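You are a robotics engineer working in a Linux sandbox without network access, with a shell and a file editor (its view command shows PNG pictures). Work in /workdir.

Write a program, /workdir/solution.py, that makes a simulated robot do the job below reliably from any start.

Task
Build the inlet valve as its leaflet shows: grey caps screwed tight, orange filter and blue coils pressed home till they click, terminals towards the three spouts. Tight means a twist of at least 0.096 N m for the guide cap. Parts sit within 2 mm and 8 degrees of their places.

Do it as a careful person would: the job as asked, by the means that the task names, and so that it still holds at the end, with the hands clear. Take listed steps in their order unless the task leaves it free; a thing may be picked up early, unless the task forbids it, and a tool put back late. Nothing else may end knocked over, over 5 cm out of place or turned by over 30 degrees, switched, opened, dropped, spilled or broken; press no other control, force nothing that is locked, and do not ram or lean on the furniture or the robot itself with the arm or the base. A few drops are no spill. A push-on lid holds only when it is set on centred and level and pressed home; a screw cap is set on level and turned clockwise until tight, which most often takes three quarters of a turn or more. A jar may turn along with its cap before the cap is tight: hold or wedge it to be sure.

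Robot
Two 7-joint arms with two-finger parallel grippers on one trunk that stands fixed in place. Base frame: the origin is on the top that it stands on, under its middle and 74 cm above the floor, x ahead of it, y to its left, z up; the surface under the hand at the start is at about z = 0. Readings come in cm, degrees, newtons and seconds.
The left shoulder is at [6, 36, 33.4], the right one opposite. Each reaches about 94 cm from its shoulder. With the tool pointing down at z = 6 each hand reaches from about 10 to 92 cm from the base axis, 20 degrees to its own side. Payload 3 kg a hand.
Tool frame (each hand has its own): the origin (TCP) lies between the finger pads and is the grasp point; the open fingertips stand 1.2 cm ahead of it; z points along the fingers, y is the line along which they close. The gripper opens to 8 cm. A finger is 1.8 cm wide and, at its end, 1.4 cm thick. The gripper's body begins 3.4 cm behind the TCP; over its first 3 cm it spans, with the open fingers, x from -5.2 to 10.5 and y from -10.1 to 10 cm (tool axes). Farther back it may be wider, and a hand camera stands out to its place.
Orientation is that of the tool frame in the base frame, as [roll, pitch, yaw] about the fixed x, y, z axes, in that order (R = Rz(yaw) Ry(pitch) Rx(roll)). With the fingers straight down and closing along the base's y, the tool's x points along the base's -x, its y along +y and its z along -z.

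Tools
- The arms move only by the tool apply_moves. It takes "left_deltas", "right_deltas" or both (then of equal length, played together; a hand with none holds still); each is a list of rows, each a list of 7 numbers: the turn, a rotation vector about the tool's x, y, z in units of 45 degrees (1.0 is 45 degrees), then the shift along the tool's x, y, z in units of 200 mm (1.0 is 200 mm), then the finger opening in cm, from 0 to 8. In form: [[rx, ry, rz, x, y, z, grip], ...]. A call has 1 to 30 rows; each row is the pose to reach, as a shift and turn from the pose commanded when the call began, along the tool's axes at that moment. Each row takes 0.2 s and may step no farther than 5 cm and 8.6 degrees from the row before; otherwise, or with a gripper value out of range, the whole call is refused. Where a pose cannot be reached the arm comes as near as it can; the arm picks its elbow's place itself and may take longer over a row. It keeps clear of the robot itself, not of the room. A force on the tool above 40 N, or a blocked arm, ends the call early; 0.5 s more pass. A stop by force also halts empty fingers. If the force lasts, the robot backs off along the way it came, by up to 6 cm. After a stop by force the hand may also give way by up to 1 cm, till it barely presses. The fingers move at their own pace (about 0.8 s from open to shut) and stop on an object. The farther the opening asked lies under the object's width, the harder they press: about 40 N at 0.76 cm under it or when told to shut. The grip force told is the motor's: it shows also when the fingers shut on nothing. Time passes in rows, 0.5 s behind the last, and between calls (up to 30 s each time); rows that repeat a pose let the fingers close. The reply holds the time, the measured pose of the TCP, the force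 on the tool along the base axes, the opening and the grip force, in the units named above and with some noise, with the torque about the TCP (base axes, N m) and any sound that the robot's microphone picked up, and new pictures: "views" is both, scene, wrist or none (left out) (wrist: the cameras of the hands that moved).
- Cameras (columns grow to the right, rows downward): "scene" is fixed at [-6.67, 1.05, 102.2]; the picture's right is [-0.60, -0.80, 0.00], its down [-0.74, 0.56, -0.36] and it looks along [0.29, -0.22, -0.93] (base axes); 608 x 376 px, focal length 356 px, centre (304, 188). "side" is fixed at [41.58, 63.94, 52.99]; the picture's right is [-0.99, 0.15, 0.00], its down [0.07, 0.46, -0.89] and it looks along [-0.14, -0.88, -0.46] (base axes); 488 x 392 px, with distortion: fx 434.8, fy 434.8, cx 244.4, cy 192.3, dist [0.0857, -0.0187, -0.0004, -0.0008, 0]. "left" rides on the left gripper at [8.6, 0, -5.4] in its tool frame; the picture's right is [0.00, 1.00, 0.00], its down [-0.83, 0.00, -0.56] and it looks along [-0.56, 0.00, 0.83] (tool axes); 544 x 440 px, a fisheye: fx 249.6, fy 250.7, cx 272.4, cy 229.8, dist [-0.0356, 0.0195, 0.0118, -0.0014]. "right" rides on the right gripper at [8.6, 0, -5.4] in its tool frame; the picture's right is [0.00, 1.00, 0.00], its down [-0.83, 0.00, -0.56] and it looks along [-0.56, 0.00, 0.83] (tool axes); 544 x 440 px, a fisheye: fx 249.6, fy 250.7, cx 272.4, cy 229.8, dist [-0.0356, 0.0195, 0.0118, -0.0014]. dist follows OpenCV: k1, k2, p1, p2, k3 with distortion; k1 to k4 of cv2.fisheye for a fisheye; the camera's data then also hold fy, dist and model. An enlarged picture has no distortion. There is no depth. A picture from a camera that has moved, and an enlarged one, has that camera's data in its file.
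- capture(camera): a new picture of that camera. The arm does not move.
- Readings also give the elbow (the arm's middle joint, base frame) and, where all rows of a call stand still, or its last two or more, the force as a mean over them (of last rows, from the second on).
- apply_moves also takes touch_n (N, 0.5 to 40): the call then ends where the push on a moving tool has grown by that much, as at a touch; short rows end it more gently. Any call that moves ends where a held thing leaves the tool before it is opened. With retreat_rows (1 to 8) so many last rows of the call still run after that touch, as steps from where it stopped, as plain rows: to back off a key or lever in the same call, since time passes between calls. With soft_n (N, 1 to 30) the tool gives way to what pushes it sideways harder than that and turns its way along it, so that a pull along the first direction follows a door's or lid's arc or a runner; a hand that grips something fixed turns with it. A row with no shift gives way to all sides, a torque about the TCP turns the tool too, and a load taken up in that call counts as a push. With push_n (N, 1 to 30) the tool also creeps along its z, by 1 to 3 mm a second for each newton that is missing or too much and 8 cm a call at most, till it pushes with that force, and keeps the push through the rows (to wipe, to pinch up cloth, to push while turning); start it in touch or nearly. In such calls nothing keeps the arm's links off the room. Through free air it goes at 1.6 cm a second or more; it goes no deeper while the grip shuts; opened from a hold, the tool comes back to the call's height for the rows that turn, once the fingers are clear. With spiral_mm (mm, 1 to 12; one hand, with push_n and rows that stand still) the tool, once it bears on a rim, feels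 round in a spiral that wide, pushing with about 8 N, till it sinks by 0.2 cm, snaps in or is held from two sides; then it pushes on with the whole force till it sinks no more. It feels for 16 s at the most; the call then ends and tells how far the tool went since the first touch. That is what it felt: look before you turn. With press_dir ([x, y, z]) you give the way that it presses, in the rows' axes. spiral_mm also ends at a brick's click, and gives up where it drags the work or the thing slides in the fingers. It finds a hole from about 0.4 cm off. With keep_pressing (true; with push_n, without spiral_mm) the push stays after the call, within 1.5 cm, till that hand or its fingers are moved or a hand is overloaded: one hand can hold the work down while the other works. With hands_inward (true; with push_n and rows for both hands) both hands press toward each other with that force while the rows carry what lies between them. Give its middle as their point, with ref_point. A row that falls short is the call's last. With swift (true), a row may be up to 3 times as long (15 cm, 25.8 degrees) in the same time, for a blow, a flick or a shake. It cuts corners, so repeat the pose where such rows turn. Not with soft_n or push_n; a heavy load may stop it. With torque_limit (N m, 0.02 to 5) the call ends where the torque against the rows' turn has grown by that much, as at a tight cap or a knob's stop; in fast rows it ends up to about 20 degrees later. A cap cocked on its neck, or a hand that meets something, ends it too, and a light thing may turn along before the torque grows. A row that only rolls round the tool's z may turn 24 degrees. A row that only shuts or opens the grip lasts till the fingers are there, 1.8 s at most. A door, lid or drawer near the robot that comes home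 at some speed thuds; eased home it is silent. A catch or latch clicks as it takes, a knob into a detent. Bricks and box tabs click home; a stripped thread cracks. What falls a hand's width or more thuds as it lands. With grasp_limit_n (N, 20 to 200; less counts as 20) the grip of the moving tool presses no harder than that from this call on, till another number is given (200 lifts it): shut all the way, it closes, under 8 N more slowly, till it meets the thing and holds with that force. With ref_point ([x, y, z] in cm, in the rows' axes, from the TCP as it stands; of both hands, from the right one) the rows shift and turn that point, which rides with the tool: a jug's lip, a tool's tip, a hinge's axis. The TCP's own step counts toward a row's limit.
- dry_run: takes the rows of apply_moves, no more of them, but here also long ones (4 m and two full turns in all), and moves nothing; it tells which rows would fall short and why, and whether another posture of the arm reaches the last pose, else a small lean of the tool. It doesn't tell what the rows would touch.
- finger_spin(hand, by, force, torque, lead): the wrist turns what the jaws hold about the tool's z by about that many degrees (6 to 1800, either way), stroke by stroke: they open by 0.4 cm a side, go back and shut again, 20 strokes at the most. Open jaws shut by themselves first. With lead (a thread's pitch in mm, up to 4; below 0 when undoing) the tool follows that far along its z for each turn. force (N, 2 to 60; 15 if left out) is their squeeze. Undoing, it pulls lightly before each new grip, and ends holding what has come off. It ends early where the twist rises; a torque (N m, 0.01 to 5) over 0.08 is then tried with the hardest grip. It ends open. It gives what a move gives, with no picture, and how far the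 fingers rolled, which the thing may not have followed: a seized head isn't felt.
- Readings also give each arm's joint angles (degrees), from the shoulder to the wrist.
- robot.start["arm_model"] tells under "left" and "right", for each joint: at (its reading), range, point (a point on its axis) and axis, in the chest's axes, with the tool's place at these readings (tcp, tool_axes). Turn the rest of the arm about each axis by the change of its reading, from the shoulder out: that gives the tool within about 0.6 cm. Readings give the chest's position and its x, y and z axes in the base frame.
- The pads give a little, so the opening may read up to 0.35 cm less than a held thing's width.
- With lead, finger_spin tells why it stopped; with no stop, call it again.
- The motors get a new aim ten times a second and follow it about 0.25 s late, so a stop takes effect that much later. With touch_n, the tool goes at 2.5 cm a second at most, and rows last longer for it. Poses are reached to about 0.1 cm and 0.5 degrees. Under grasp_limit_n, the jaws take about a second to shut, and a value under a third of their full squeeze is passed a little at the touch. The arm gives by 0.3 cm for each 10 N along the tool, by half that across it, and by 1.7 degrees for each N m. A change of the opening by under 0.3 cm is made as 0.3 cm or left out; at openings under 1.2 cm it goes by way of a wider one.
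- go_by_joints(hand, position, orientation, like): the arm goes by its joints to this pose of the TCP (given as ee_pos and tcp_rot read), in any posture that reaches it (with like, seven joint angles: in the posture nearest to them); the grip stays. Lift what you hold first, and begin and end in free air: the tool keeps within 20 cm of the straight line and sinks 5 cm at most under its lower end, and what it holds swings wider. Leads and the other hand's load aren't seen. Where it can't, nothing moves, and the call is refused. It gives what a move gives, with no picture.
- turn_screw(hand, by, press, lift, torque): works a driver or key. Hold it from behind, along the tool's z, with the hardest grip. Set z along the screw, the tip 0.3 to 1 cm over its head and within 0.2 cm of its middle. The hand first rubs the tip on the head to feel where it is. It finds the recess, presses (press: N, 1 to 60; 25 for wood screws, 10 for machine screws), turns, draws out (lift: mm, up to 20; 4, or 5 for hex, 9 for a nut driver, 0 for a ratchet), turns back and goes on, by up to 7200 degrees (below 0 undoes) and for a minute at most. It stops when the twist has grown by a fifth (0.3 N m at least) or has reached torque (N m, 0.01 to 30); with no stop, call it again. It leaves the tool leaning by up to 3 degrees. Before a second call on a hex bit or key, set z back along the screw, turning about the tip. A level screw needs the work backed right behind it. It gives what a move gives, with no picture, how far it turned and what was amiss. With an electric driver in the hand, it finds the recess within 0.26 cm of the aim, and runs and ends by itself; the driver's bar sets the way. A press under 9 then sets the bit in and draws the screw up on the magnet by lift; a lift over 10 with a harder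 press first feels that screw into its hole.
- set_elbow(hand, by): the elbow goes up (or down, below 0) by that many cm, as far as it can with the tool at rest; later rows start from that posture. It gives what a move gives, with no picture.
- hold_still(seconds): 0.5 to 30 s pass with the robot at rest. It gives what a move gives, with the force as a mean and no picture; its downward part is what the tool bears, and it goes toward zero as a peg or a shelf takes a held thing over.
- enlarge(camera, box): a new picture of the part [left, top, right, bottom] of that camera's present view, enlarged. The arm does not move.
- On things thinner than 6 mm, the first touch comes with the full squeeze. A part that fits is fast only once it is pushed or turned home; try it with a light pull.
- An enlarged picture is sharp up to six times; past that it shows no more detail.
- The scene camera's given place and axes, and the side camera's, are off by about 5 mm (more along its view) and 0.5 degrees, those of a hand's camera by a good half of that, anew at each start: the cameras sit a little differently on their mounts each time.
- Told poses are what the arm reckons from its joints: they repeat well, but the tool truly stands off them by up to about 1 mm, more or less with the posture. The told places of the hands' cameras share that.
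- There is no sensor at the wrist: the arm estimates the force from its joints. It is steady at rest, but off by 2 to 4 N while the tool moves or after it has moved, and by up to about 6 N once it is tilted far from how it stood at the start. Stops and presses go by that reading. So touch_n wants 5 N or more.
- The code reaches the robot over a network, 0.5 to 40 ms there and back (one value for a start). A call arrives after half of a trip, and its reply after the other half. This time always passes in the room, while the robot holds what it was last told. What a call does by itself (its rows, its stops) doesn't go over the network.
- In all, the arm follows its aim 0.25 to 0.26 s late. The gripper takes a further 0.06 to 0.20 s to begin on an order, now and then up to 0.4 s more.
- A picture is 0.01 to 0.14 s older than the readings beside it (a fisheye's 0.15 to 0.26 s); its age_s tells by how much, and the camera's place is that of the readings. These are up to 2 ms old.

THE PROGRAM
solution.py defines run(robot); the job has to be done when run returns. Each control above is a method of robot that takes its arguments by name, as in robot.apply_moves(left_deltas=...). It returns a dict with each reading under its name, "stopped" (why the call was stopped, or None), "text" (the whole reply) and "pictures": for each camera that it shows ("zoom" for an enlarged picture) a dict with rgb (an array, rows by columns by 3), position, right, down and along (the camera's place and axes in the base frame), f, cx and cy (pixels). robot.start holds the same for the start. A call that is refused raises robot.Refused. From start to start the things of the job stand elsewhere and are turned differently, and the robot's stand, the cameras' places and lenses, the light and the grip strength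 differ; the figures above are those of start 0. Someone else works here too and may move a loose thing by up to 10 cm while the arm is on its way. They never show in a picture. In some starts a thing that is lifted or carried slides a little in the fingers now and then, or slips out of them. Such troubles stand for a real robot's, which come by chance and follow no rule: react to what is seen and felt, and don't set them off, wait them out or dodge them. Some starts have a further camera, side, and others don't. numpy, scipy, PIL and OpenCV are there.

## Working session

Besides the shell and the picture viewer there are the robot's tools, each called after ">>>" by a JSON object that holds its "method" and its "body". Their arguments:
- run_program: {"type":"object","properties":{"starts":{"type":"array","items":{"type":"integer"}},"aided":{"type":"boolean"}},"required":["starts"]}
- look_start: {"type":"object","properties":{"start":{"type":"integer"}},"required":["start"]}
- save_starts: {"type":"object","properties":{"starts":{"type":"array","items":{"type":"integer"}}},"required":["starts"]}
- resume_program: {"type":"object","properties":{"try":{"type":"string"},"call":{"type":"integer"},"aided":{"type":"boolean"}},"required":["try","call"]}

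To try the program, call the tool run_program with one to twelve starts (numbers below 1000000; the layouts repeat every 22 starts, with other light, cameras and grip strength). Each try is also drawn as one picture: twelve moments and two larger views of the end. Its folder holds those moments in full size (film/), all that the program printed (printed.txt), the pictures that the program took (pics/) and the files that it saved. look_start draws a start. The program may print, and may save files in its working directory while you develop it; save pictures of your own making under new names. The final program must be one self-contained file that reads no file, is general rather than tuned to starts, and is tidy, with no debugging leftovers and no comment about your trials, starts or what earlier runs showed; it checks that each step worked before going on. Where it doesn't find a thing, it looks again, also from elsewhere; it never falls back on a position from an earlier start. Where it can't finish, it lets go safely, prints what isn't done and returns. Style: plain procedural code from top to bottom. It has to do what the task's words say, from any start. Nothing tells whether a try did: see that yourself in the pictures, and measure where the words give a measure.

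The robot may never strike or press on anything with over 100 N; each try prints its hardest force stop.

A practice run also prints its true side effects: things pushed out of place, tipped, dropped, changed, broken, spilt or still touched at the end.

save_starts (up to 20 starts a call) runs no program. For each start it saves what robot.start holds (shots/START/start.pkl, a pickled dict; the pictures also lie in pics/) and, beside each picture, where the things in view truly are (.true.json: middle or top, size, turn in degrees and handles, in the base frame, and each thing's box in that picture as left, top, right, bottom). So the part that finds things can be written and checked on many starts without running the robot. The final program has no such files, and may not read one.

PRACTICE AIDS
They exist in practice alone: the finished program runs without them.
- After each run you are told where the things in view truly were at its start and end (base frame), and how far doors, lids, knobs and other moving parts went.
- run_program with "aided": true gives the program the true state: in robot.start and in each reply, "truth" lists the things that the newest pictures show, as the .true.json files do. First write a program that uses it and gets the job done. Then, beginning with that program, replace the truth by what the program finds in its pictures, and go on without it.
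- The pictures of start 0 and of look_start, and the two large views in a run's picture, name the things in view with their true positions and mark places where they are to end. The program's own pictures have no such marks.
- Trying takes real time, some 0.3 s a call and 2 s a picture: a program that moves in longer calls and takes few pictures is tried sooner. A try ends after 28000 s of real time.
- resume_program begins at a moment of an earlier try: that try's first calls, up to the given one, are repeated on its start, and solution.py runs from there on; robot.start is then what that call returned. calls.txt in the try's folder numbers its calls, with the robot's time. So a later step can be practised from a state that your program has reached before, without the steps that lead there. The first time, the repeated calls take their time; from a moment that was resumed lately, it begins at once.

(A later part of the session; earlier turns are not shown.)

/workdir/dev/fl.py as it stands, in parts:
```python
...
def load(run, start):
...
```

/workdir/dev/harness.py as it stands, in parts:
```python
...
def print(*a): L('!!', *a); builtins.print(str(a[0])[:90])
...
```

```bash
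cd /workdir && sed -n 1,215p src/a_geometry.py; cat dev/fl.py
```

```text
"""Builds the inlet valve: filter, diaphragms, plungers, guide caps, coils.

Lengths are in cm and angles in degrees. A pose is a 4 x 4 matrix in the base frame. A thing is a
dict with its kind and its pose; its own frame has the origin in the middle of its underside and z
along its axis. The program maps the bench with the hand cameras, finds each part, stands it up
where that is needed, carries it to the valve, feels it into place and looks at the result.
"""
import heapq
from functools import lru_cache
from itertools import islice, product, takewhile

import cv2
import numpy as np
from numpy.linalg import inv, norm
from scipy import ndimage
from scipy.sparse.csgraph import dijkstra
from scipy.spatial.distance import cdist
from scipy.spatial.transform import Rotation

# ---------------------------------------------------------------- the robot

HANDS = ("left", "right")
SHOULDER = {"left": np.array([6.0, 36.0, 33.4]), "right": np.array([6.0, -36.0, 33.4])}
MIRROR = {"left": -1.0, "right": 1.0}
LIMITS = np.array([[-164, 164], [-99, 99], [-164, 164], [6, 174], [-164, 164], [-33, 179], [-209, 119]], float)
LINK_OFFSET = (0, 0, 0, 8.25, -8.25, 0, 8.8)
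LINK_LENGTH = (0, 0, 31.6, 0, 38.4, 0, 0)
LINK_TWIST = (0, -1, 1, 1, -1, 1, 1)
TOOL_LENGTH = 20.7
CAMERA = np.array([8.6, 0.0, -5.4])  # in the tool frame
CAMERA_SLANT = 34.3  # of its view to the fingers
PARKED = np.array([0.0, -25.0, 0.0, 100.0, 0.0, 90.0, 0.0])

# Balls that cover an arm: link, centre in the link's frame, radius. The hand's come last.
ARM_BALLS = [
    (0, 0, -7, 0, 6), (0, 0, -3, 0, 6), (0, 0, 0, -11, 6), (0, 0, 0, -17, 6),
    (1, 0, 0, 3, 6), (1, 0, 0, 7, 7), (1, 0, -11, 0, 6), (1, 0, -17, 0, 6),
    (2, 0, 0, -5, 6), (2, 0, 0, -10, 6), (2, 8.25, 6, 0, 6), (2, 8.25, 2, 0, 6),
    (3, 0, 0, 2, 6), (3, 0, 0, 6, 6), (3, -8.25, 10, 0, 6), (3, -7, 5.5, 0, 6),
    (4, 0, 0, -22, 6), (4, 0, 5, -18, 5), (4, 0, 8, -13, 4), (4, 0, 9, -7, 4), (4, 0, 4.5, 0, 5.5),
    (4, 0, 8, 0, 5), (5, 0, 0, -0.5, 5.2), (5, 8.8, 3.5, 0, 4.8), (5, 8.8, -1.5, 0, 4.8),
    (6, 0, 0, -13.5, 4.7), (6, 0, 5.5, -12.5, 3.2), (6, 0, -5.5, -12.5, 3.2)]
HAND_BALLS = [(6, 0, y, z, 3.1) for y in (-7.5, -3.75, 0, 3.75, 7.5) for z in (-5.7, -8.2)] + [
    (6, -3.2, 0, -7.5, 2.8), (6, 8.9, 0, -6.5, 2.1), (6, 5, 0, -8.5, 1.5),
    (6, 0, -4.5, -1, 2.4), (6, 0, 4.5, -1, 2.4), (6, 0, 0, 1.1, 2.3)]
BALLS = np.array(ARM_BALLS + HAND_BALLS, float)
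BALL_LINK = BALLS[:, 0].astype(int)
OF_HAND = np.arange(len(BALLS)) >= len(ARM_BALLS)
BALL_PAIRS = np.array([(first, second) for first, second in product(range(len(BALLS)), repeat=2)
                       if BALL_LINK[second] - BALL_LINK[first] >= (3 if first == 5 else 4) or first < 19 and OF_HAND[second]]).T

# ---------------------------------------------------------------- shapes

# A solid is an upright prism: centre x, y, half sides x, y, corner radius, bore radius, foot, top, colour.
# A ROUGH one only stands for the room that something takes up: its edges are not looked for.
PLAIN, GREY, DARK, LIGHT, ORANGE, BLUE, WOOD, BENCH, ROUGH = range(9)


def drum(radius, foot, top, colour=PLAIN, bore=0.0, x=0.0, y=0.0):
    return x, y, 0, 0, radius, bore, foot, top, colour


def block(xs, ys, zs, colour=PLAIN, corner=0.0, bore=0.0):
    return (np.mean(xs), np.mean(ys), np.ptp(xs) / 2 - corner, np.ptp(ys) / 2 - corner, corner, bore,
            min(zs), max(zs), colour)


SEATS = (5.2, 0.0, -5.2)
INLET = 5.6
SHAPES = {kind: np.array(solids, float) for kind, solids in {
    "filter": [drum(0.95, 0, 1.3), drum(1.2, 1.3, 1.5, ORANGE),
               block((-0.75, 0.75), (-0.2, 0.2), (1.5, 2.8), ORANGE)],
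    "diaphragm": [drum(1.2, 0, 0.3, DARK), drum(0.6, 0.3, 1.3, LIGHT, bore=0.42)],
    "plunger": [drum(0.35, 0, 2.6), drum(0.235, 2.6, 3.2)],
    "cap": [drum(1.79, 0, 1.15, GREY, bore=1.5), drum(1.7, 0.95, 1.21, ROUGH + GREY), drum(1.1, 1.21, 1.8, GREY),
            drum(0.575, 1.8, 4.65, GREY)],
    "coil": [block((-0.75, 0.75), (-1.62, 1.62), (0, 2.8), LIGHT, bore=0.6),
             block((-1.4, 1.4), (-1.5, 1.5), (0.12, 2.68), BLUE, corner=0.3, bore=0.6),
             block((1.4, 1.9), (-1.1, 1.1), (1.2, 2.37), BLUE),
             block((1.9, 2.8), (0.23, 0.87), (1.76, 1.84)), block((1.9, 2.8), (-0.87, -0.23), (1.76, 1.84))],
    "rack": [block((-6, 6), (-1.6, 1.6), (0, 1.2), WOOD)],
    "valve": [block((-5.1, 7.93), (-10.82, 10.82), (0, 1.02), LIGHT),
              block((-0.72, 0.72), (-8, 8), (1, 2.51)), block((0, INLET - 1.1), (-0.72, 0.72), (1, 2.51)),
              drum(1.33, 1, 4.34, bore=1.0, x=INLET)]
    + [block((-1, 1), (8 * side, 10.6 * side), (1, 2.9), ROUGH) for side in (-1, 1)]
    + [solid for y in SEATS for solid in (
        drum(1.7, 1, 2.9, y=y), drum(1.43, 2.9, 3.58, bore=1.23, y=y), drum(0.36, 3.12, 3.13, DARK, y=y),
        block((-4.3, -1.5), (y - 0.55, y + 0.55), (1.3, 2.5), ROUGH))],
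    "stand": [block((-11, 7.5), (-4.5, 4.5), (0, 12), corner=2)]
    + [solid for y in (-36, 36) for solid in (
        drum(7.4, 0, 4, x=6, y=y), drum(0, 6.7, 14, x=6, y=y),
        block((-10, 5), (y - 9.8, y + 9.8), (0, 3), corner=1),
        block((-9, 5), (y - 7.5, y + 7.5), (3, 12), corner=3))],
}.items()}
STAND_MARGINS = np.array([2.0] + [1.0, 10.15, 1.0, 1.5] * 2)  # that the robot keeps from the solids of its stand
CAMERA_POLE = np.array([[0.0, 0.0, 10.0], [-20.0, 0.0, 85.0]])


def hand_solids(opening):
    """The gripper in its tool frame; the two fingertips come first."""
    half = opening / 2
    fingers = [block((-x, x), (side * (half + inner), side * (half + outer)), zs)
               for x, inner, outer, zs in ((0.88, 0, 1.45, (-0.55, 1.2)), (0.95, 0.75, 2.05, (-1.4, -0.55)),
                                           (1.05, 0.75, 2.65, (-3.4, -1.4))) for side in (-1, 1)]
    return np.array(fingers + [block((-2.6, 2.6), (-10.2, 10.2), (-10.3, -3.4), corner=1),
                               block((-5.2, -2.6), (-2.5, 2.5), (-10, -4.6)),
                               block((7.2, 9.7), (-1.3, 1.3), (-7.8, -5.2)),
                               block((9.7, 10.6), (-1.3, 1.3), (-7.8, -6.2)),
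                               block((2.6, 6.8), (-0.6, 0.6), (-10.3, -6))])


# ---------------------------------------------------------------- what is known at present

X, Y, Z = np.eye(3)
robot = None
now = {}  # the latest readings
asked = {}  # the opening asked of each hand
refused = {hand: [] for hand in HANDS}  # postures that the robot would not go to or on from
unfinished = []  # the goals that a hand has set out for without getting its work there done
given_up = set()  # the kinds of part of which one has been looked for in vain
heard = []  # the sounds that the microphone has picked up
held = {}  # the part that a hand holds, with its pose in the tool frame
lenses = {}  # a first picture of each hand's camera, for its data
mount = {}  # how far each hand's camera sits off its told place
bench_tint = {}  # the colour of the bench in each hand's camera
things = []  # the valve, the rack and the parts that lie about or are fitted
bench = {}  # the map: the walls, and whatever else stands on the bench
usable = []  # the hands whose cameras are calibrated; the first one builds the valve


class Trouble(Exception):
    """A step that did not work out and may be tried again."""


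# ---------------------------------------------------------------- geometry

def dot(a, b):
    return (a * b).sum(-1)


def unit(v):
    return v / (norm(v, axis=-1, keepdims=True) + 1e-12)


def angle_between(a, b):
    return np.degrees(np.arccos(np.clip(dot(unit(a), unit(b)), -1, 1)))


def heading(direction):
    return np.degrees(np.arctan2(direction[1], direction[0]))


def pose(place=(0, 0, 0), axes=np.eye(3)):
    result = np.eye(4)
    result[:3, :3], result[:3, 3] = axes, place
    return result


def turn(axis, degrees):
    return pose(axes=Rotation.from_rotvec(axis * degrees, degrees=True).as_matrix())


def spin_of(change):
    return Rotation.from_matrix(change[:3, :3]).as_rotvec(degrees=True)


def carry(frame, points):
    return np.asarray(points) @ frame[:3, :3].T + frame[:3, 3]


def raised(frame, height):
    return pose(height * Z) @ frame


def pointing_down(yaw, lean=0.0):
    """The tool's attitude with its camera towards yaw; a lean above zero lowers the camera."""
    return turn(Z, yaw) @ turn(X, 180) @ turn(Y, -lean)


def distances(solids, points):
    """The signed distance of each point to each solid."""
    off = points[..., None, :2] - solids[:, :2]
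    out = np.abs(off) - solids[:, 2:4]
    ox, oy = out[..., 0], out[..., 1]
    side = np.hypot(np.maximum(ox, 0), np.maximum(oy, 0)) + np.minimum(np.maximum(ox, oy), 0) - solids[:, 4]
    side = np.where(solids[:, 5] > 0, np.maximum(side, solids[:, 5] - np.hypot(off[..., 0], off[..., 1])), side)
    up = np.maximum(solids[:, 6] - points[..., None, 2], points[..., None, 2] - solids[:, 7])
    return np.hypot(np.maximum(side, 0), np.maximum(up, 0)) + np.minimum(np.maximum(side, up), 0)


def edges_of(solids, spacing):
    """Points along the edges of solids, each with the edge's direction."""
    rows = []
    for x, y, hx, hy, radius, bore, foot, top, _ in solids:
        rim = []
        for r, ax, ay in ((radius, hx, hy), (bore, 0, 0)):
            count = 4 * int(np.ceil(np.pi * r / 2 / spacing))
            for a in (np.arange(count) + 0.5) * 2 * np.pi / max(count, 1):
                c, s = np.cos(a), np.sin(a)
                rim.append((r * c + ax * np.sign(c), r * s + ay * np.sign(s), -s, c))
        for side in (-1, 1):
            rim += [(t, side * (hy + radius), 1, 0) for t in spread(-hx, hx, spacing)]
            rim += [(side * (hx + radius), t, 0, 1) for t in spread(-hy, hy, spacing)]
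        rows += [(x + u, y + v, z, du, dv, 0) for u, v, du, dv in rim for z in (foot, top)]
        if radius == 0:
            rows += [(x + u, y + v, z, 0, 0, 1) for u in (-hx, hx) for v in (-hy, hy)
                     for z in spread(foot, top, spacing)]
    return np.array(rows)


def spread(low, high, spacing):
    count = int(np.ceil((high - low) / spacing))
    return low + (np.arange(count) + 0.5) * (high - low) / max(count, 1)


"""load fits of a run; S = namespace of the source"""
import pickle, glob, json, sys, os, numpy as np, cv2
from PIL import Image
S = {}
exec(compile(''.join(open(f).read() for f in sorted(glob.glob('/workdir/src/*.py'))), 'src', 'exec'), S)
np.set_printoptions(precision=2, suppress=True, linewidth=200)
def load(run, start):
    d = f'/workdir/runs/{run}_start{start}/'
    recs = pickle.load(open(d + 'fits.pkl', 'rb'))
    metas = {f: json.load(open(f)) for f in sorted(glob.glob(d + 'pics/*.json')) if 'true' not in f}
    def pic(v):
        best = min(metas, key=lambda f: np.abs(np.array(metas[f]['position']) - v['position']).sum() + np.abs(np.array(metas[f]['along']) - v['along']).sum() * 10 + abs(metas[f]['f'] - v['f']) / 100 + abs(metas[f]['cx'] - v['cx']) / 100+ abs(metas[f]['cy'] - v['cy']) / 100)
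        return dict(v, rgb=np.array(Image.open(best[:-5] + '.png').convert('RGB')), file=best)
    def get(i):
        r = dict(recs[i]); r['views'] = [pic(v) for v in r['views']]
        S['things'][:] = [dict(t) for t in r['things']]; S['mount'].update(r['mount']); S['bench_tint'].update(r['tint'])
        return r
    return recs, get
def draw(view, thing, colour=(0, 255, 0), img=None, scale=1):
    img = cv2.resize(view['rgb'], None, fx=scale, fy=scale) if img is None else img
    pts, _ = S['seen_edges'](view, thing)
    for u, v in S['pixels'](view, S['carry'](thing['pose'], pts)) * scale: cv2.circle(img, (int(round(u)), int(round(v))), 1, colour, -1)
    return img
def sheet(imgs, name, cols=4, size=400):
    imgs = [cv2.resize(i, (size, size), interpolation=cv2.INTER_AREA) for i in imgs]
    while len(imgs) % cols: imgs.append(imgs[0] * 0)
    Image.fromarray(np.vstack([np.hstack(imgs[i:i + cols]) for i in range(0, len(imgs), cols)])).save('/workdir/v/' + name + '.png')
```

```bash
cd /workdir && sed -n 626,652p runs/042_start40/log.txt | cut -c1-200; cat > /tmp/t1.py <<'E'
exec(open('/workdir/dev/fl.py').read())
g = S
def case(n, i, skew, lean, op, xy):
    recs, get = load('042', n); r = recs[i]
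    part = dict(kind='cap', pose=r['end'])
    yaw0 = g['heading'](np.cross(g['Z'], g['line_of'](part, 0, 0)))
    for yaw in (yaw0, yaw0 + 180):
        a = g['grasp_of'](part, 0, yaw, skew, lean)
        if a is None: continue
        print(n, a['goal'][:3, 3], xy, [round(g['gap_between'](*g['hand_model'](op), g['raised'](a['goal'], up), part), 2) for up in np.arange(0, 4, 0.4)])
case(36, 134, -30, 20, 4.1, (47.43, 3.8))
case(24, 103, 15, 30, 3.4, (29.9, -7.5))
E
python /tmp/t1.py; grep -h "^TAKE cap" runs/04[0-2]_start*/log.txt | awk '{for(i=1;i<=NF;i++) if($i=="hold") print $(i+1),$(i+2); }' | sort | uniq -c
```

```text
TAKE cap right at [42.72 -6.48  1.31] hold 0 30 ((0, 0), (0, 0), False) lean -30 fits False cost 18.0 open 4.1 way 2 h14 #572 real 2327
  #573 997s ap r n1  [42.91 -4.26 14.01] q[ -20   52   77  123  -69   91 -193] F[-0.7, 0.9, 0.0] op 4.08 0.1
  #574 1001s go r dq 1  [42.52 -5.27 14.01] q[-78 -21 126 135 -17  44 -57] F[0.4, 0.8, 0.3] op 4.08 0.0
 fit[127] look_at cap share 0.65 at [42.71 -6.56  1.31] tilt 110.5 moved [-0.01 -0.07 -0.  ] [-0.    0.   -0.03] TRUE [42.8, -6.6, 1.3] tilt 111 yaw 87.0
 search look_at cap 0.86 [42.64 -6.53  1.31] off 0.09 tilt 110
 fit[128] look_at cap share 0.74 at [42.71 -6.51  1.25] tilt 109.4 moved [ 0.07  0.01 -0.06] [ 1.05 -0.07 -0.7 ] TRUE [42.8, -6.6, 1.3] tilt 111 yaw 87.0
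  #577 1004s ap r n1  [42.53 -5.29 14.  ] q[-78 -21 126 135 -17  44 -58] F[0.6, 0.9, 0.3] op 4.08 0.0
  #578 1004s ap r n1  [42.52 -5.28 13.99] q[-78 -20 126 136 -17  43 -57] F[0.7, 0.5, 0.3] op 4.08 0.0
  #579 1008s ap r n10 {'touch_n': 8} [42.51 -5.3   4.67] q[-86 -36 136 134  -7  32 -60] F[0.3, 1.0, 0.1] op 4.08 0.1
  #580 1010s ap r n3 {'touch_n': 8} [42.55 -5.35  3.61] q[-87 -37 138 133  -6  32 -60] F[0.1, 2.3, -1.0] op 4.08 0.0 stopped in row 3 (right hand): TOUCH
!! the right hand was stopped in row 3 (right hand): the force on the tool changed by as much as was asked; the commanded pose now lies on the row's line, as far along as the tool got
  #582 1015s ap r n9 {'touch_n': 15} [42.59 -5.4  11.97] q[-78 -25 126 136 -13  41 -60] F[-0.2, 0.4, -1.6] op 4.08 0.0
STEP #582
TAKE cap right at [42.71 -6.51  1.31] hold 0 30 ((0, 0), (0, 0), False) lean 20 fits False cost 14.8 open 4.1 way 2 h14 #582 real 2352
  #583 1017s ap r n1  [42.58 -5.39 11.96] q[-78 -25 126 136 -13  41 -60] F[-0.2, 0.4, -1.7] op 4.08 0.0
  #584 1021s go r dq 3  [42.57 -5.51 14.  ] q[-62 -31 110 138  16  39  96] F[-0.7, -0.4, -0.8] op 4.08 0.1
 fit[129] look_at cap share 0.38 at [42.89 -6.56  1.31] tilt 110.5 moved [ 0.18 -0.05  0.  ] [-0.   -0.   -4.27] TRUE [43.4, -6.5, 1.3] tilt 111 yaw 41.0
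 search look_at cap 0.84 [43.36 -6.44  1.31] off 0.65 tilt 110
 fit[130] look_at cap share 0.76 at [43.37 -6.47  1.4 ] tilt 110.8 moved [ 0.01 -0.03  0.09] [-0.31 -0.05  0.03] TRUE [43.4, -6.5, 1.3] tilt 111 yaw 41.0
  #587 1024s ap r n1  [42.59 -5.47 14.01] q[-62 -31 110 138  16  39  96] F[-0.2, 0.2, -0.9] op 4.08 0.0
  #588 1025s ap r n2  [43.09 -5.46 13.95] q[-63 -29 110 140  13  33  88] F[-0.6, 1.9, 0.0] op 4.08 0.0
  #589 1029s ap r n10 {'touch_n': 8} [43.03 -5.4   4.62] q[-80 -38 131 138  23  23  85] F[0.2, 0.8, 0.2] op 4.08 0.1
  #590 1030s ap r n3 {'touch_n': 8} [43.02 -5.35  3.8 ] q[-81 -40 133 137  24  22  85] F[0.7, 1.9, 0.7] op 4.08 0.2 stopped in row 2 (right hand): TOUCH
!! the right hand was stopped in row 2 (right hand): the force on the tool changed by as much as was asked; the commanded pose now lies on the row's line, as far along as the tool got
  #592 1036s ap r n9 {'touch_n': 15} [43.07 -5.45 11.97] q[-67 -31 115 140  15  31  88] F[0.6, 0.8, -0.3] op 4.08 0.1
STEP #592
TAKE cap right at [43.37 -6.47  1.31] hold 0 15 ((0, 0), (0, 0), False) lean -30 fits False cost 12.5 open 3.4 way 2 h14 #592 real 2384
36 [47.41  3.78  1.63] (47.43, 3.8) [np.float64(0.12), np.float64(-0.02), np.float64(-0.14), np.float64(-0.19), np.float64(-0.14), np.float64(-0.09), np.float64(0.06), np.float64(0.35), np.float64(0.66), np.float64(0.99)]
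36 [47.02  3.93  1.63] (47.43, 3.8) [np.float64(-0.23), np.float64(-0.37), np.float64(-0.26), np.float64(-0.25), np.float64(-0.17), np.float64(-0.04), np.float64(0.02), np.float64(0.15), np.float64(0.42), np.float64(0.71)]
24 [29.9  -7.52  1.68] (29.9, -7.5) [np.float64(0.37), np.float64(0.29), np.float64(0.32), np.float64(0.25), np.float64(0.17), np.float64(0.23), np.float64(0.5), np.float64(0.8), np.float64(1.12), np.float64(1.43)]
24 [29.16 -7.65  1.68] (29.9, -7.5) [np.float64(0.04), np.float64(-0.1), np.float64(-0.11), np.float64(-0.1), np.float64(0.08), np.float64(0.18), np.float64(0.35), np.float64(0.54), np.float64(0.72), np.float64(0.95)]
      7 0 -15
      4 0 -30
     71 0 0
     11 0 15
      3 0 30
     14 1 0
      3 1 10
      1 2 -10
      2 2 -15
      1 2 -20
     16 2 0
      2 2 10
```

```bash
cd /workdir && sed -n 164,182p runs/042_start26/log.txt | cut -c1-220; echo ...; sed -n 842,860p runs/042_start26/log.txt | cut -c1-260; echo == 41; sed -n 622,642p runs/042_start41/log.txt | cut -c1-220; echo == 37; sed -n 428,437p runs/042_start37/log.txt | cut -c1-220;  echo == 43; sed -n 404,412p runs/042_start43/log.txt | cut -c1-220; grep -n "40 N\|above 40\|passed its limit" runs/042_start*/log.txt | cut -c1-330
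```

```text
 search look_at diaphragm 1.02 [ 15.89 -11.47   0.65] off 0.14 tilt 0
 fit[63] look_at diaphragm share 0.92 at [ 15.87 -11.48   0.65] tilt 0.0 moved [-0.02 -0.01 -0.  ] [-0.01 -0.    0.03] TRUE [15.8, -11.5, 0.7] tilt 0 yaw -115.0
  #144 251s ap l n1  [ 15.95 -11.46  13.98] q[ -1  40  77 136 -56  49  27] F[1.5, 1.4, 0.0] op 2.81 0.0
  #145 255s ap l n10 {'touch_n': 8} [ 15.82 -11.52   4.92] q[ 12  47  60 133 -69  43  34] F[1.6, 1.1, -0.1] op 2.81 0.0
  #146 257s ap l n3 {'touch_n': 8} [ 15.89 -11.45   2.37] q[ 15  50  55 132 -72  41  36] F[0.3, 1.4, -0.5] op 2.81 0.1
  #147 258s ap l n4 {'touch_n': 8} [ 15.84 -11.48   1.87] q[ 16  50  55 131 -73  41  36] F[0.4, 0.7, -0.2] op 2.81 0.2
  #148 260s ap l n1 {'grasp_limit_n': 20} [ 15.84 -11.48   1.86] q[ 16  50  55 131 -73  41  36] F[0.4, 0.7, -0.2] op 0.0 34.7
  #149 261s ap l n1  [ 15.84 -11.48   1.86] q[ 16  50  55 131 -73  41  36] F[0.4, 0.7, -0.2] op 2.81 0.0
!! the fingers did not close on the diaphragm
  #151 267s ap l n11 {'touch_n': 15} [ 15.89 -11.46  12.06] q[  3  41  73 136 -58  47  28] F[0.8, 0.5, -1.4] op 2.81 0.1
STEP #151
TAKE diaphragm left at [ 15.87 -11.48   0.65] hold 0 0 ((0, 0), (0, 0), False) lean -0 fits True cost 3.5 open 2.8 way 3 h14 #151 real 847
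  #152 270s ap l n1  [ 15.88 -11.47  12.03] q[  3  41  72 136 -59  47  28] F[0.8, 0.5, -1.4] op 2.81 0.0
  #153 272s go l dq 2  [19.21 -3.11 14.04] q[-23  23  88 151 -42  36  87] F[1.4, 0.2, 0.4] op 2.81 0.0
  #154 273s ap l n4  [ 15.78 -11.49  13.94] q[  6  27  70 138 -42  40  93] F[1.1, 0.1, 0.1] op 2.81 0.1
 search look_at diaphragm 0.26 [ 15.07 -12.77   0.83] off 1.52 tilt 121
!! a diaphragm is not where it was thought to be
STEP #157
  #158 277s ap l n1  [ 15.81 -11.46  13.95] q[  6  27  70 138 -42  40  93] F[1.4, 0.5, -1.0] op 7.96 0.0
...
  #784 1378s ap l n3 {'touch_n': 8} [ 31.07 -28.65  11.23] q[ 51  43  21  92 -19  49  79] F[1.5, 0.4, 0.1] op 3.12 45.6
 fit[150] look_at_held coil share 0.90 at [ 30.44 -28.62  10.18] tilt 0.1 moved [-0.06  0.02 -0.01] [-0.15  0.2   0.17] TRUE [30.4, -28.6, 10.2] tilt 0 yaw -91.0
 goal [ 31.04 -28.69   7.17]
  #787 1380s ap l n1 {'touch_n': 8} [ 31.05 -28.72  10.55] q[ 52  44  21  92 -19  48  80] F[1.6, 1.1, 0.0] op 3.12 45.2
  #788 1386s ap l n29 {'touch_n': 6} [ 31.02 -28.73   7.37] q[ 52  47  20  91 -20  46  80] F[0.4, 0.9, 1.5] op 3.12 45.6 stopped in row 29 (left hand): TOUCH
  #789 1389s ap l n8 {'push_n': 30} [ 31.   -28.75   7.21] q[ 52  47  20  91 -20  46  80] F[-6.0, 12.0, 28.8] op 3.12 45.3 heard: snap
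 LEFT coil [-0.04 -0.06  0.04] True
  #790 1390s ap l n3  [ 31.   -28.75   7.21] q[ 52  47  19  91 -20  46  80] F[-3.6, 6.4, 16.3] op 3.12 44.7
  #791 1392s ap l n1  [ 30.99 -28.74   7.2 ] q[ 52  47  19  91 -20  46  80] F[-0.1, 0.5, 0.3] op 3.82 0.1
  #792 1393s ap l n2 {'touch_n': 15} [ 31.05 -28.66   8.34] q[ 52  46  20  91 -19  46  80] F[0.8, 0.2, -0.6] op 3.82 0.0
!! the left hand does not get to where it should
  #794 1396s ap l n4 {'touch_n': 15} [ 31.08 -28.7   12.09] q[ 52  42  21  92 -18  50  79] F[0.7, 0.2, -0.3] op 3.82 0.1
  #795 1398s go l dq 0  [ 49.21 -16.66  27.48] q[ 39  25  16  94 -13  60  59] F[0.3, 0.5, -0.3] op 3.82 0.1
  #796 1400s go l dq 1  [55.02 -8.23 35.05] q[ 32  17  13  95 -11  65  50] F[0.1, 0.6, 0.9] op 3.82 0.1
  #797 1401s go l dq 0  [58.57  1.2  42.45] q[26  8 10 96 -9 70 40] F[1.2, -0.3, 0.8] op 3.82 0.0
  #798 1402s go l dq 0  [48.84 35.93 65.7 ] q[  0 -25   0 100   0  90   0] F[1.6, 0.4, -0.6] op 3.82 0.0
!! The valve is built.
END 1402s real 3082 cpu 238 rss 247 {'command': 5, 'draw_map': 6, 'route': 2, 'search': 65, 'fit': 51, 'take_stock': 74, 'plan_fetch': 46, 'plan_direct': 30, 'plan_fitting': 3, 'plan_put_down': 29}
== 41
TAKE coil left at [ 46.34 -25.09   1.4 ] hold 0 -15 ((0, 0), (0, 0), False) lean -0 fits False cost 3.9 open 5.5 way 2 h14 #571 real 2671
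  #572 1056s ap l n1  [ 30.91 -28.72  14.  ] q[60 38 10 92 -8 50 59] F[-0.2, 0.6, 1.7] op 5.49 0.0
  #573 1057s go l dq 0  [ 45.75 -25.45  13.98] q[57 45  0 80  0 55 73] F[-3.0, -1.1, 0.7] op 5.49 0.0
 search look_at coil 0.90 [ 46.34 -25.09   1.4 ] off 0.00 tilt 0
 fit[127] look_at coil share 0.90 at [ 46.3 -25.1   1.4] tilt 0.0 moved [-0.04 -0.01  0.  ] [-0.01 -0.02  1.02] TRUE [46.3, -25.1, 1.4] tilt 0 yaw 121.0
  #576 1060s ap l n1  [ 45.73 -25.46  13.98] q[57 45  0 80  0 55 73] F[-3.1, -0.6, 0.9] op 5.49 0.2
  #577 1060s ap l n1  [ 45.73 -25.46  13.98] q[57 45  0 80  0 55 73] F[-3.1, -0.7, 0.9] op 5.49 0.1
  #578 1064s ap l n9 {'touch_n': 8} [ 45.64 -25.44   5.55] q[57 53  0 78  0 49 73] F[-0.9, 0.3, 3.2] op 5.49 0.0
  #579 1066s ap l n3 {'touch_n': 8} [ 45.66 -25.46   2.94] q[57 56  0 78  0 46 74] F[-0.2, -2.2, 1.6] op 5.49 0.1
  #580 1067s ap l n3 {'touch_n': 8} [ 45.69 -25.5    2.56] q[57 57  0 77  0 46 73] F[-0.4, 0.6, 3.6] op 5.49 0.1
  #581 1068s ap l n1 {'grasp_limit_n': 200} [ 45.69 -25.5    2.54] q[57 57  0 77  0 46 73] F[-0.5, 0.4, 3.7] op 0.0 24.5
  #582 1070s ap l n1  [ 45.69 -25.49   2.54] q[57 57  0 77  0 46 73] F[-0.4, 0.5, 3.6] op 5.52 0.0
!! the fingers did not close on the coil
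  #584 1075s ap l n10 {'touch_n': 15} [ 45.74 -25.45  11.98] q[57 47  0 80  0 53 73] F[-0.9, 1.2, -0.5] op 5.52 0.2
STEP #584
TAKE coil left at [ 46.3 -25.1   1.4] hold 0 0 ((0, 0), (0, 0), False) lean 20 fits False cost 4.2 open 4.8 way 2 h14 #584 real 2702
  #585 1080s ap l n1  [ 45.75 -25.46  12.  ] q[57 47  0 80  0 53 73] F[-0.7, 1.1, -0.3] op 4.82 0.1
  #586 1081s go l dq 0  [ 45.53 -25.57  13.98] q[ 66  46  -6  79 -18  57 103] F[-0.9, 0.8, 0.1] op 4.82 0.0
 search look_at coil 0.26 [ 48.42 -25.46   1.4 ] off 2.15 tilt 0
!! a coil is not where it was thought to be
STEP #589
== 37
  #396 644s ap r n3  [ 44.36 -19.26  13.96] q[-71 -24  90 161 123  61  36] F[-2.0, -0.9, -2.0] op 4.56 0.0
STEP #396
TAKE cap right at [ 46.04 -16.17   1.31] hold 0 15 ((0, 0), (0, 0), False) lean -0 fits False cost 12.7 open 3.4 way 2 h14 #396 real 2090
  #397 647s ap r n1  [ 44.37 -19.25  13.95] q[-71 -24  90 161 123  61  35] F[-2.1, -0.7, -2.0] op 3.46 0.1
  #398 649s go r dq 1  [ 46.46 -15.36  14.  ] q[-66 -49  97 141  65  56  89] F[-1.5, -1.1, -0.5] op 3.46 0.1
 fit[101] look_at cap share 0.13 at [ 45.25 -16.17   1.31] tilt 110.5 moved [-0.79 -0.   -0.  ] [ 0.   -0.   -0.52] TRUE [43.5, -20.4, 2.4] tilt 0 yaw -115.0
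 search look_at cap 0.50 [ 45.59 -17.74   1.31] off 1.63 tilt 110
 fit[102] look_at cap share 0.14 at [ 45.58 -17.9    1.32] tilt 112.7 moved [-0.01 -0.16  0.01] [-1.92  1.16 -4.61] TRUE [43.5, -20.4, 2.4] tilt 0 yaw -115.0
!! a cap is not where it was thought to be
STEP #401
== 43
STEP #382
TAKE cap left at [45.22  8.41  1.31] hold 0 15 ((0, 0), (0, 0), False) lean -0 fits False cost 14.7 open 3.4 way 2 h14 #382 real 2118
  #383 696s ap l n1  [ 26.11 -23.69  14.02] q[ 47  31  26 109 -19  45  98] F[0.6, -2.6, -1.5] op 3.49 0.0
  #384 698s go l dq 2  [37.9  -2.92 24.93] q[-11  25  66 113 -15  80  32] F[-0.2, -3.6, -1.3] op 3.49 0.1
  #385 700s go l dq 1  [45.65  9.2  14.03] q[-43  32  74 138 -48  43 -38] F[0.3, -1.6, -1.5] op 3.49 0.1
 fit[87] look_at cap share 0.04 at [45.42  8.66  1.31] tilt 110.5 moved [ 0.19  0.25 -0.  ] [-0.    0.   -1.91] TRUE [42.7, 4.1, 1.3] tilt 111 yaw 37.0
 search look_at cap 0.37 [45.49  6.66  1.67] off 1.77 tilt 95
!! a cap is not where it was thought to be
STEP #388
runs/042_start26/log.txt:232:  #211 364s ap l n1 {'grasp_limit_n': 20} [48.99  1.98  1.96] q[ 48  34  -8 125  12  22   0] F[0.4, 1.6, 1.4] op 0.58 16.8 stopped in row 1 (left hand): the force on the tool passed its limit at 40 N (the readings are from after the stop)
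runs/042_start40/log.txt:168:  #144 250s ap l n1 {'grasp_limit_n': 20} [26.44 -9.71  2.02] q[ 24  37  35 131 -50  27  41] F[1.1, -0.7, 1.7] op 0.55 28.3 stopped in row 1 (left hand): the force on the tool passed its limit at 40 N (the readings are from after the stop)
```

```bash
cd /workdir && sed -n 228,250p runs/042_start26/log.txt | cut -c1-200; echo; sed -n 164,186p runs/042_start40/log.txt | cut -c1-200; grep -h "grasp_limit_n': 20}" runs/042_start*/log.txt | awk '{print $(NF-1), $NF}' | head -50 | tr '\n' ';'; echo; for r in 035 042; do grep -h "look_at_held cap" runs/${r}_start*/log.txt | awk '{print $5}' | sort -n | awk '{a[NR]=$1} END{print NR, a[1], a[int(NR*.1)], a[int(NR*.25)], a[int(NR*.5)], a[int(NR*.75)]}'; done
```

```text
  #207 355s ap l n1  [48.92  1.99 13.98] q[ 52  17 -13 128   7  36   4] F[1.1, 1.1, -1.6] op 2.79 0.1
  #208 359s ap l n10 {'touch_n': 8} [49.1   2.01  4.93] q[ 49  29 -10 126  10  25   1] F[1.7, 0.3, -0.8] op 2.79 0.0
  #209 360s ap l n3 {'touch_n': 8} [48.99  1.99  2.38] q[ 48  33  -8 125  12  23   0] F[1.5, 0.5, -0.1] op 2.79 0.1
  #210 362s ap l n4 {'touch_n': 8} [49.01  1.97  1.89] q[ 47  34  -8 125  12  22   0] F[1.5, 0.7, 0.0] op 2.79 0.1
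  #211 364s ap l n1 {'grasp_limit_n': 20} [48.99  1.98  1.96] q[ 48  34  -8 125  12  22   0] F[0.4, 1.6, 1.4] op 0.58 16.8 stopped in row 1 (left hand): the force on the tool passed its limit at 40 N 
  #212 365s ap l n2 {'touch_n': 15} [48.95  1.92  3.92] q[ 48  31  -9 126  11  24   1] F[1.3, 1.0, -1.7] op 0.58 16.8
  #213 367s ap l n4  [49.05  2.   14.06] q[ 50  17 -12 128   6  36   4] F[2.1, -0.2, 0.0] op 0.59 16.8
 fit[70] look_at_held diaphragm share 0.78 at [49.08  1.99 12.64] tilt 2.1 moved [-0.02  0.03  0.06] [ 0.12  1.99 -0.01] TRUE [49.0, 2.1, 12.7] tilt 0 yaw -14.0
STEP #215
INSERT ('diaphragm', 0.0, 5.2) #215
  #216 371s go l dq 1  [ 37.23 -21.57  14.04] q[ 58  32   4 103  -3  45  34] F[0.7, 0.7, -1.0] op 0.59 16.8
 fit[71] seen_shift valve share 0.69 at [ 32.45 -23.49   2.15] tilt 0.1 moved [-0.06 -0.06 -0.01] [-0.   -0.01  0.02] 
  #219 374s ap l n3  [ 31.   -18.32  13.96] q[ 60  24   6 117  -3  40  36] F[2.3, 0.2, -0.8] op 0.59 16.8
  #220 377s ap l n8 {'touch_n': 8} [ 31.06 -18.31   6.75] q[ 61  32   4 116  -5  32  38] F[1.4, 0.9, 0.2] op 0.59 16.9
 fit[72] look_at_held diaphragm share 0.69 at [ 31.11 -18.32   5.43] tilt 0.9 moved [-0.04  0.02  0.03] [-0.06  0.96  0.  ] TRUE [31.1, -18.2, 5.4] tilt 0 yaw -15.0
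 goal [ 31.04 -18.28   5.1 ]
  #223 380s ap l n1 {'touch_n': 8} [ 31.02 -18.28   6.16] q[ 60  33   5 116  -4  31  38] F[0.6, 0.3, -1.2] op 0.59 16.6
  #224 383s ap l n12 {'touch_n': 6} [ 31.06 -18.29   5.1 ] q[ 61  34   4 115  -5  31  38] F[1.3, 1.5, 0.2] op 0.59 17.2 stopped in row 12 (left hand): TOUCH
 LEFT diaphragm [ 0.02 -0.01  0.  ] True
  #225 384s ap l n1  [ 31.06 -18.28   5.09] q[ 61  34   4 115  -5  31  38] F[1.6, 1.3, -0.3] op 1.79 0.1
  #226 385s ap l n2 {'touch_n': 15} [ 31.01 -18.26   7.06] q[ 60  32   5 116  -4  32  38] F[1.3, -0.6, -0.8] op 1.79 0.1
  #227 386s ap l n3  [ 31.   -18.22  13.99] q[ 60  24   6 117  -4  40  37] F[1.2, 0.0, -1.5] op 1.79 0.0
 fit[73] check_fitted diaphragm share 0.93 at [ 31.05 -18.28   3.8 ] tilt 3.6 moved [0.01 0.   0.02] [-2.81 -2.41  0.36] TRUE [31.0, -18.3, 3.8] tilt 0 yaw -15.0

  #140 242s ap l n1  [26.45 -9.71 14.01] q[  7  20  57 136 -30  36  27] F[-0.6, -0.5, 0.1] op 2.82 0.1
  #141 246s ap l n10 {'touch_n': 8} [26.39 -9.63  4.84] q[ 21  33  40 133 -46  29  38] F[-0.4, -0.8, 1.8] op 2.82 0.0
  #142 247s ap l n3 {'touch_n': 8} [26.44 -9.66  2.45] q[ 24  36  36 131 -50  27  41] F[0.5, -1.0, 1.6] op 2.82 0.0
  #143 248s ap l n4 {'touch_n': 8} [26.47 -9.63  1.91] q[ 25  37  35 131 -50  26  41] F[0.7, -1.5, 1.8] op 2.82 0.0
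  #144 250s ap l n1 {'grasp_limit_n': 20} [26.44 -9.71  2.02] q[ 24  37  35 131 -50  27  41] F[1.1, -0.7, 1.7] op 0.55 28.3 stopped in row 1 (left hand): the force on the tool passed its limit at 40 N
  #145 251s ap l n2 {'touch_n': 15} [26.41 -9.69  3.98] q[ 22  34  38 132 -47  28  39] F[0.6, -0.9, -0.6] op 0.59 18.8
  #146 252s ap l n4  [26.42 -9.69 13.96] q[  9  20  55 136 -28  36  26] F[0.2, -1.5, -0.1] op 0.59 18.4
 fit[66] look_at_held diaphragm share 0.77 at [26.42 -9.68 12.57] tilt 1.9 moved [-0.04  0.01  0.  ] [ 0.02  1.86 -0.02] TRUE [26.4, -9.7, 12.6] tilt 2 yaw -122.0
STEP #148
INSERT ('diaphragm', 0.0, 0.0) #148
  #149 256s go l dq 1  [ 37.57 -21.88  18.89] q[ 34  33  32  99 -26  57  18] F[-0.3, 0.5, 0.1] op 0.59 18.9
  #150 258s go l dq 3  [ 34.37 -29.4   13.96] q[ 26  59  57  83 -52  66  32] F[0.6, -0.9, 1.2] op 0.59 18.7
 fit[67] seen_shift valve share 0.77 at [ 32.44 -23.46   2.15] tilt 0.1 moved [ 0.1  -0.03 -0.02] [-0.02 -0.02  0.  ] 
  #153 260s ap l n3  [ 30.92 -23.39  13.93] q[ 16  52  61 102 -52  59  38] F[0.9, -2.3, -0.5] op 0.59 18.8
  #154 263s ap l n8 {'touch_n': 8} [ 31.05 -23.52   6.84] q[ 21  57  54 101 -57  54  39] F[-0.6, -1.4, 0.8] op 0.59 19.1
 fit[68] look_at_held diaphragm share 0.81 at [ 31.05 -23.49   5.48] tilt 1.3 moved [-0.02 -0.    0.01] [-0.01  1.36  0.02] TRUE [31.0, -23.5, 5.5] tilt 1 yaw -123.0
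 goal [ 31.04 -23.5    5.15]
  #157 266s ap l n1 {'touch_n': 8} [ 31.06 -23.49   6.19] q[ 21  58  54 100 -58  54  40] F[1.2, -1.1, 2.2] op 0.59 18.9
  #158 269s ap l n12 {'touch_n': 6} [ 31.12 -23.52   5.11] q[ 21  59  53 100 -59  53  40] F[0.0, 0.0, 2.3] op 0.59 19.1 stopped in row 12 (left hand): TOUCH
 LEFT diaphragm [ 0.08 -0.02 -0.04] True
  #159 270s ap l n1  [ 31.12 -23.52   5.1 ] q[ 21  59  53 100 -59  53  40] F[0.1, -0.3, 1.8] op 1.79 0.0
  #160 271s ap l n2 {'touch_n': 15} [ 31.   -23.55   7.07] q[ 20  57  54 101 -57  54  39] F[0.4, -1.1, -0.5] op 1.79 0.0
  #161 272s ap l n3  [ 31.08 -23.48  14.02] q[ 16  51  60 102 -52  59  37] F[0.2, -0.7, 0.6] op 1.79 0.0
0.49 37.2;0.59 19.2;0.49 37.9;0.0 34.7;0.58 20.5;the stop);0.59 17.8;0.59 19.3;0.55 30.2;0.59 21.8;0.55 32.8;0.59 21.5;0.59 19.9;0.56 30.2;0.59 19.0;0.61 19.2;0.6 18.7;0.58 18.9;0.6 21.4;0.61 19.3;0.57 19.9;0.59 17.7;0.63 18.0;0.59 16.5;0.55 21.3;0.59 18.2;0.59 18.5;0.58 20.4;0.6 20.1;0.6 19.2;0.6 19.9;the stop);0.59 20.1;0.59 18.4;0.59 17.1;0.62 18.7;0.6 19.3;0.59 17.4;0.59 20.2;0.59 19.3;0.59 18.8;0.58 19.9;0.54 29.1;0.54 33.8;0.5 31.1;
134 0.06 0.43 0.56 0.60 0.64
182 0.07 0.26 0.59 0.70 0.75
```

```bash
cd /workdir && grep -h " fit\[" runs/042_start*/log.txt | awk '{k=$2" "$3; s=$5; n[k]++; v[k]=v[k]" "s} END{for(k in n) print k":"v[k]}' | python -c "
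import sys, numpy as np
for l in sorted(sys.stdin):
    k, v = l.split(':'); v = np.array(v.split(), float); print(f'{k:28} n{len(v):4}', np.percentile(v, [0, 5, 10, 25, 50]).round(2))"; sed -n 478,500p runs/042_start27/log.txt | cut -c1-200
```

```text
calibrate rack               n   3 [0.89 0.89 0.9  0.91 0.93]
calibrate valve              n  21 [0.76 0.77 0.77 0.77 0.78]
check_fitted coil            n  32 [0.82 0.83 0.83 0.86 0.88]
check_fitted diaphragm       n  72 [0.8  0.84 0.86 0.87 0.9 ]
check_fitted filter          n  12 [0.85 0.85 0.85 0.86 0.88]
check_fitted plunger         n  70 [0.35 0.7  0.73 0.76 0.79]
find cap                     n  82 [0.32 0.41 0.44 0.64 0.75]
find coil                    n 117 [0.49 0.63 0.68 0.75 0.79]
find diaphragm               n  87 [0.47 0.68 0.85 0.88 0.9 ]
find filter                  n  37 [0.42 0.45 0.47 0.57 0.79]
find rack                    n 193 [0.29 0.41 0.44 0.53 0.65]
find valve                   n  64 [0.26 0.3  0.32 0.52 0.65]
look_at cap                  n 135 [0.04 0.25 0.44 0.66 0.7 ]
look_at coil                 n  66 [0.74 0.78 0.8  0.82 0.86]
look_at diaphragm            n  45 [0.85 0.87 0.87 0.89 0.91]
look_at filter               n  25 [0.3  0.43 0.59 0.75 0.85]
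look_at plunger              n  38 [0.72 0.77 0.78 0.81 0.83]
look_at_held cap             n 182 [0.07 0.2  0.26 0.6  0.7 ]
look_at_held coil            n 130 [0.37 0.44 0.7  0.82 0.85]
look_at_held diaphragm       n  88 [0.62 0.67 0.69 0.73 0.76]
look_at_held filter          n  34 [0.37 0.59 0.72 0.79 0.86]
look_at_held plunger         n  75 [0.29 0.45 0.5  0.61 0.68]
seen_shift cap               n  33 [0.65 0.7  0.72 0.77 0.84]
seen_shift diaphragm         n  36 [0.65 0.73 0.76 0.79 0.82]
seen_shift valve             n  84 [0.37 0.64 0.67 0.71 0.76]
take_stock rack              n  12 [0.94 0.94 0.94 0.94 0.95]
 fit[100] look_at_held cap share 0.65 at [ 41.63 -51.13  12.54] tilt 1.1 moved [-0.01  0.06  0.01] [ 0.47 -1.24  0.01] TRUE [41.7, -51.0, 12.6] tilt 0 yaw -138.0
STEP #448
INSERT ('cap', 0.0, 0.0) #448
  #449 REFUSED go_by_joints was refused: it found no way there; nothing moved [-62.  12.  76. 153. 153. -26.  23.]
  #450 739s go r dq 2  [ 47.98 -45.03  17.26] q[-81 -13  82 153 108   9  60] F[0.1, -0.4, 0.4] op 1.09 35.3
  #451 REFUSED go_by_joints was refused: it found no way there; nothing moved [-62.  12.  76. 153. 153. -26.  23.]
  #452 740s go r dq 4  [ 41.86 -40.84  14.13] q[-68  -1  75 154 128  -8  44] F[1.5, -0.5, 1.8] op 1.09 35.4
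  #453 742s go r dq 1  [ 31.03 -33.58  11.97] q[-62  12  76 153 152 -26  24] F[0.9, 0.2, 1.0] op 1.09 34.7
 fit[101] check_fitted plunger share 0.35 at [ 31.   -33.64   5.1 ] tilt 0.7 moved [ 0.04 -0.07 -0.1 ] [-0.68  0.34 -0.01] TRUE [31.0, -33.5, 5.2] tilt 0 yaw 135.0
!! a plunger is not at its place
STEP #456
PUT cap at [ 39. -50.   0.] lean 0 tilt 0 cost 6.3 goal z 3.80 #456
  #457 REFUSED go_by_joints was refused: it found no way there; nothing moved [-96. -44.  84. 158.  64.  50.  53.]
  #458 REFUSED go_by_joints was refused: it found no way there; nothing moved [-79. -16.  80. 156. 108.  12.  39.]
  #459 746s go r dq 5  [ 40.98 -40.7   13.65] q[-66  -2  73 155 129  -7  32] F[-0.9, 0.5, 1.5] op 1.09 34.8
  #460 747s go r dq 2  [ 46.33 -44.42  16.31] q[-78 -14  80 156 109  11  37] F[-0.6, -0.7, 0.2] op 1.09 35.0
  #461 749s go r dq 3  [ 38.94 -49.97  13.98] q[-95 -41  84 159  62  48  54] F[0.8, 0.0, 1.3] op 1.09 35.2
  #462 753s ap r n9 {'touch_n': 8} [ 39.09 -49.94   5.79] q[-117  -39  111  155   78   37   45] F[0.7, 0.7, 3.0] op 1.09 34.9
 fit[102] look_at_held cap share 0.75 at [ 39.09 -49.99   4.3 ] tilt 1.5 moved [-0.    0.03  0.02] [ 0.01 -1.36  0.  ] TRUE [39.1, -49.9, 4.3] tilt 0 yaw -93.0
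  #465 758s ap r n16 {'touch_n': 6} [ 39.05 -49.93   3.8 ] q[-121  -41  116  153   83   36   41] F[1.0, 0.9, 3.4] op 1.09 34.1 stopped in row 16 (right hand): TOUCH
  #466 759s ap r n1  [ 39.05 -49.94   3.79] q[-122  -41  116  153   83   37   41] F[0.9, 1.2, 3.1] op 1.79 0.2
  #467 760s ap r n1  [ 39.05 -49.94   3.79] q[-122  -41  116  153   83   37   41] F[0.9, 1.2, 3.1] op 4.6 0.1
  #468 762s ap r n3  [ 39.02 -49.95   5.8 ] q[-117  -39  111  155   78   37   44] F[0.5, 1.2, 1.0] op 4.6 0.0
```

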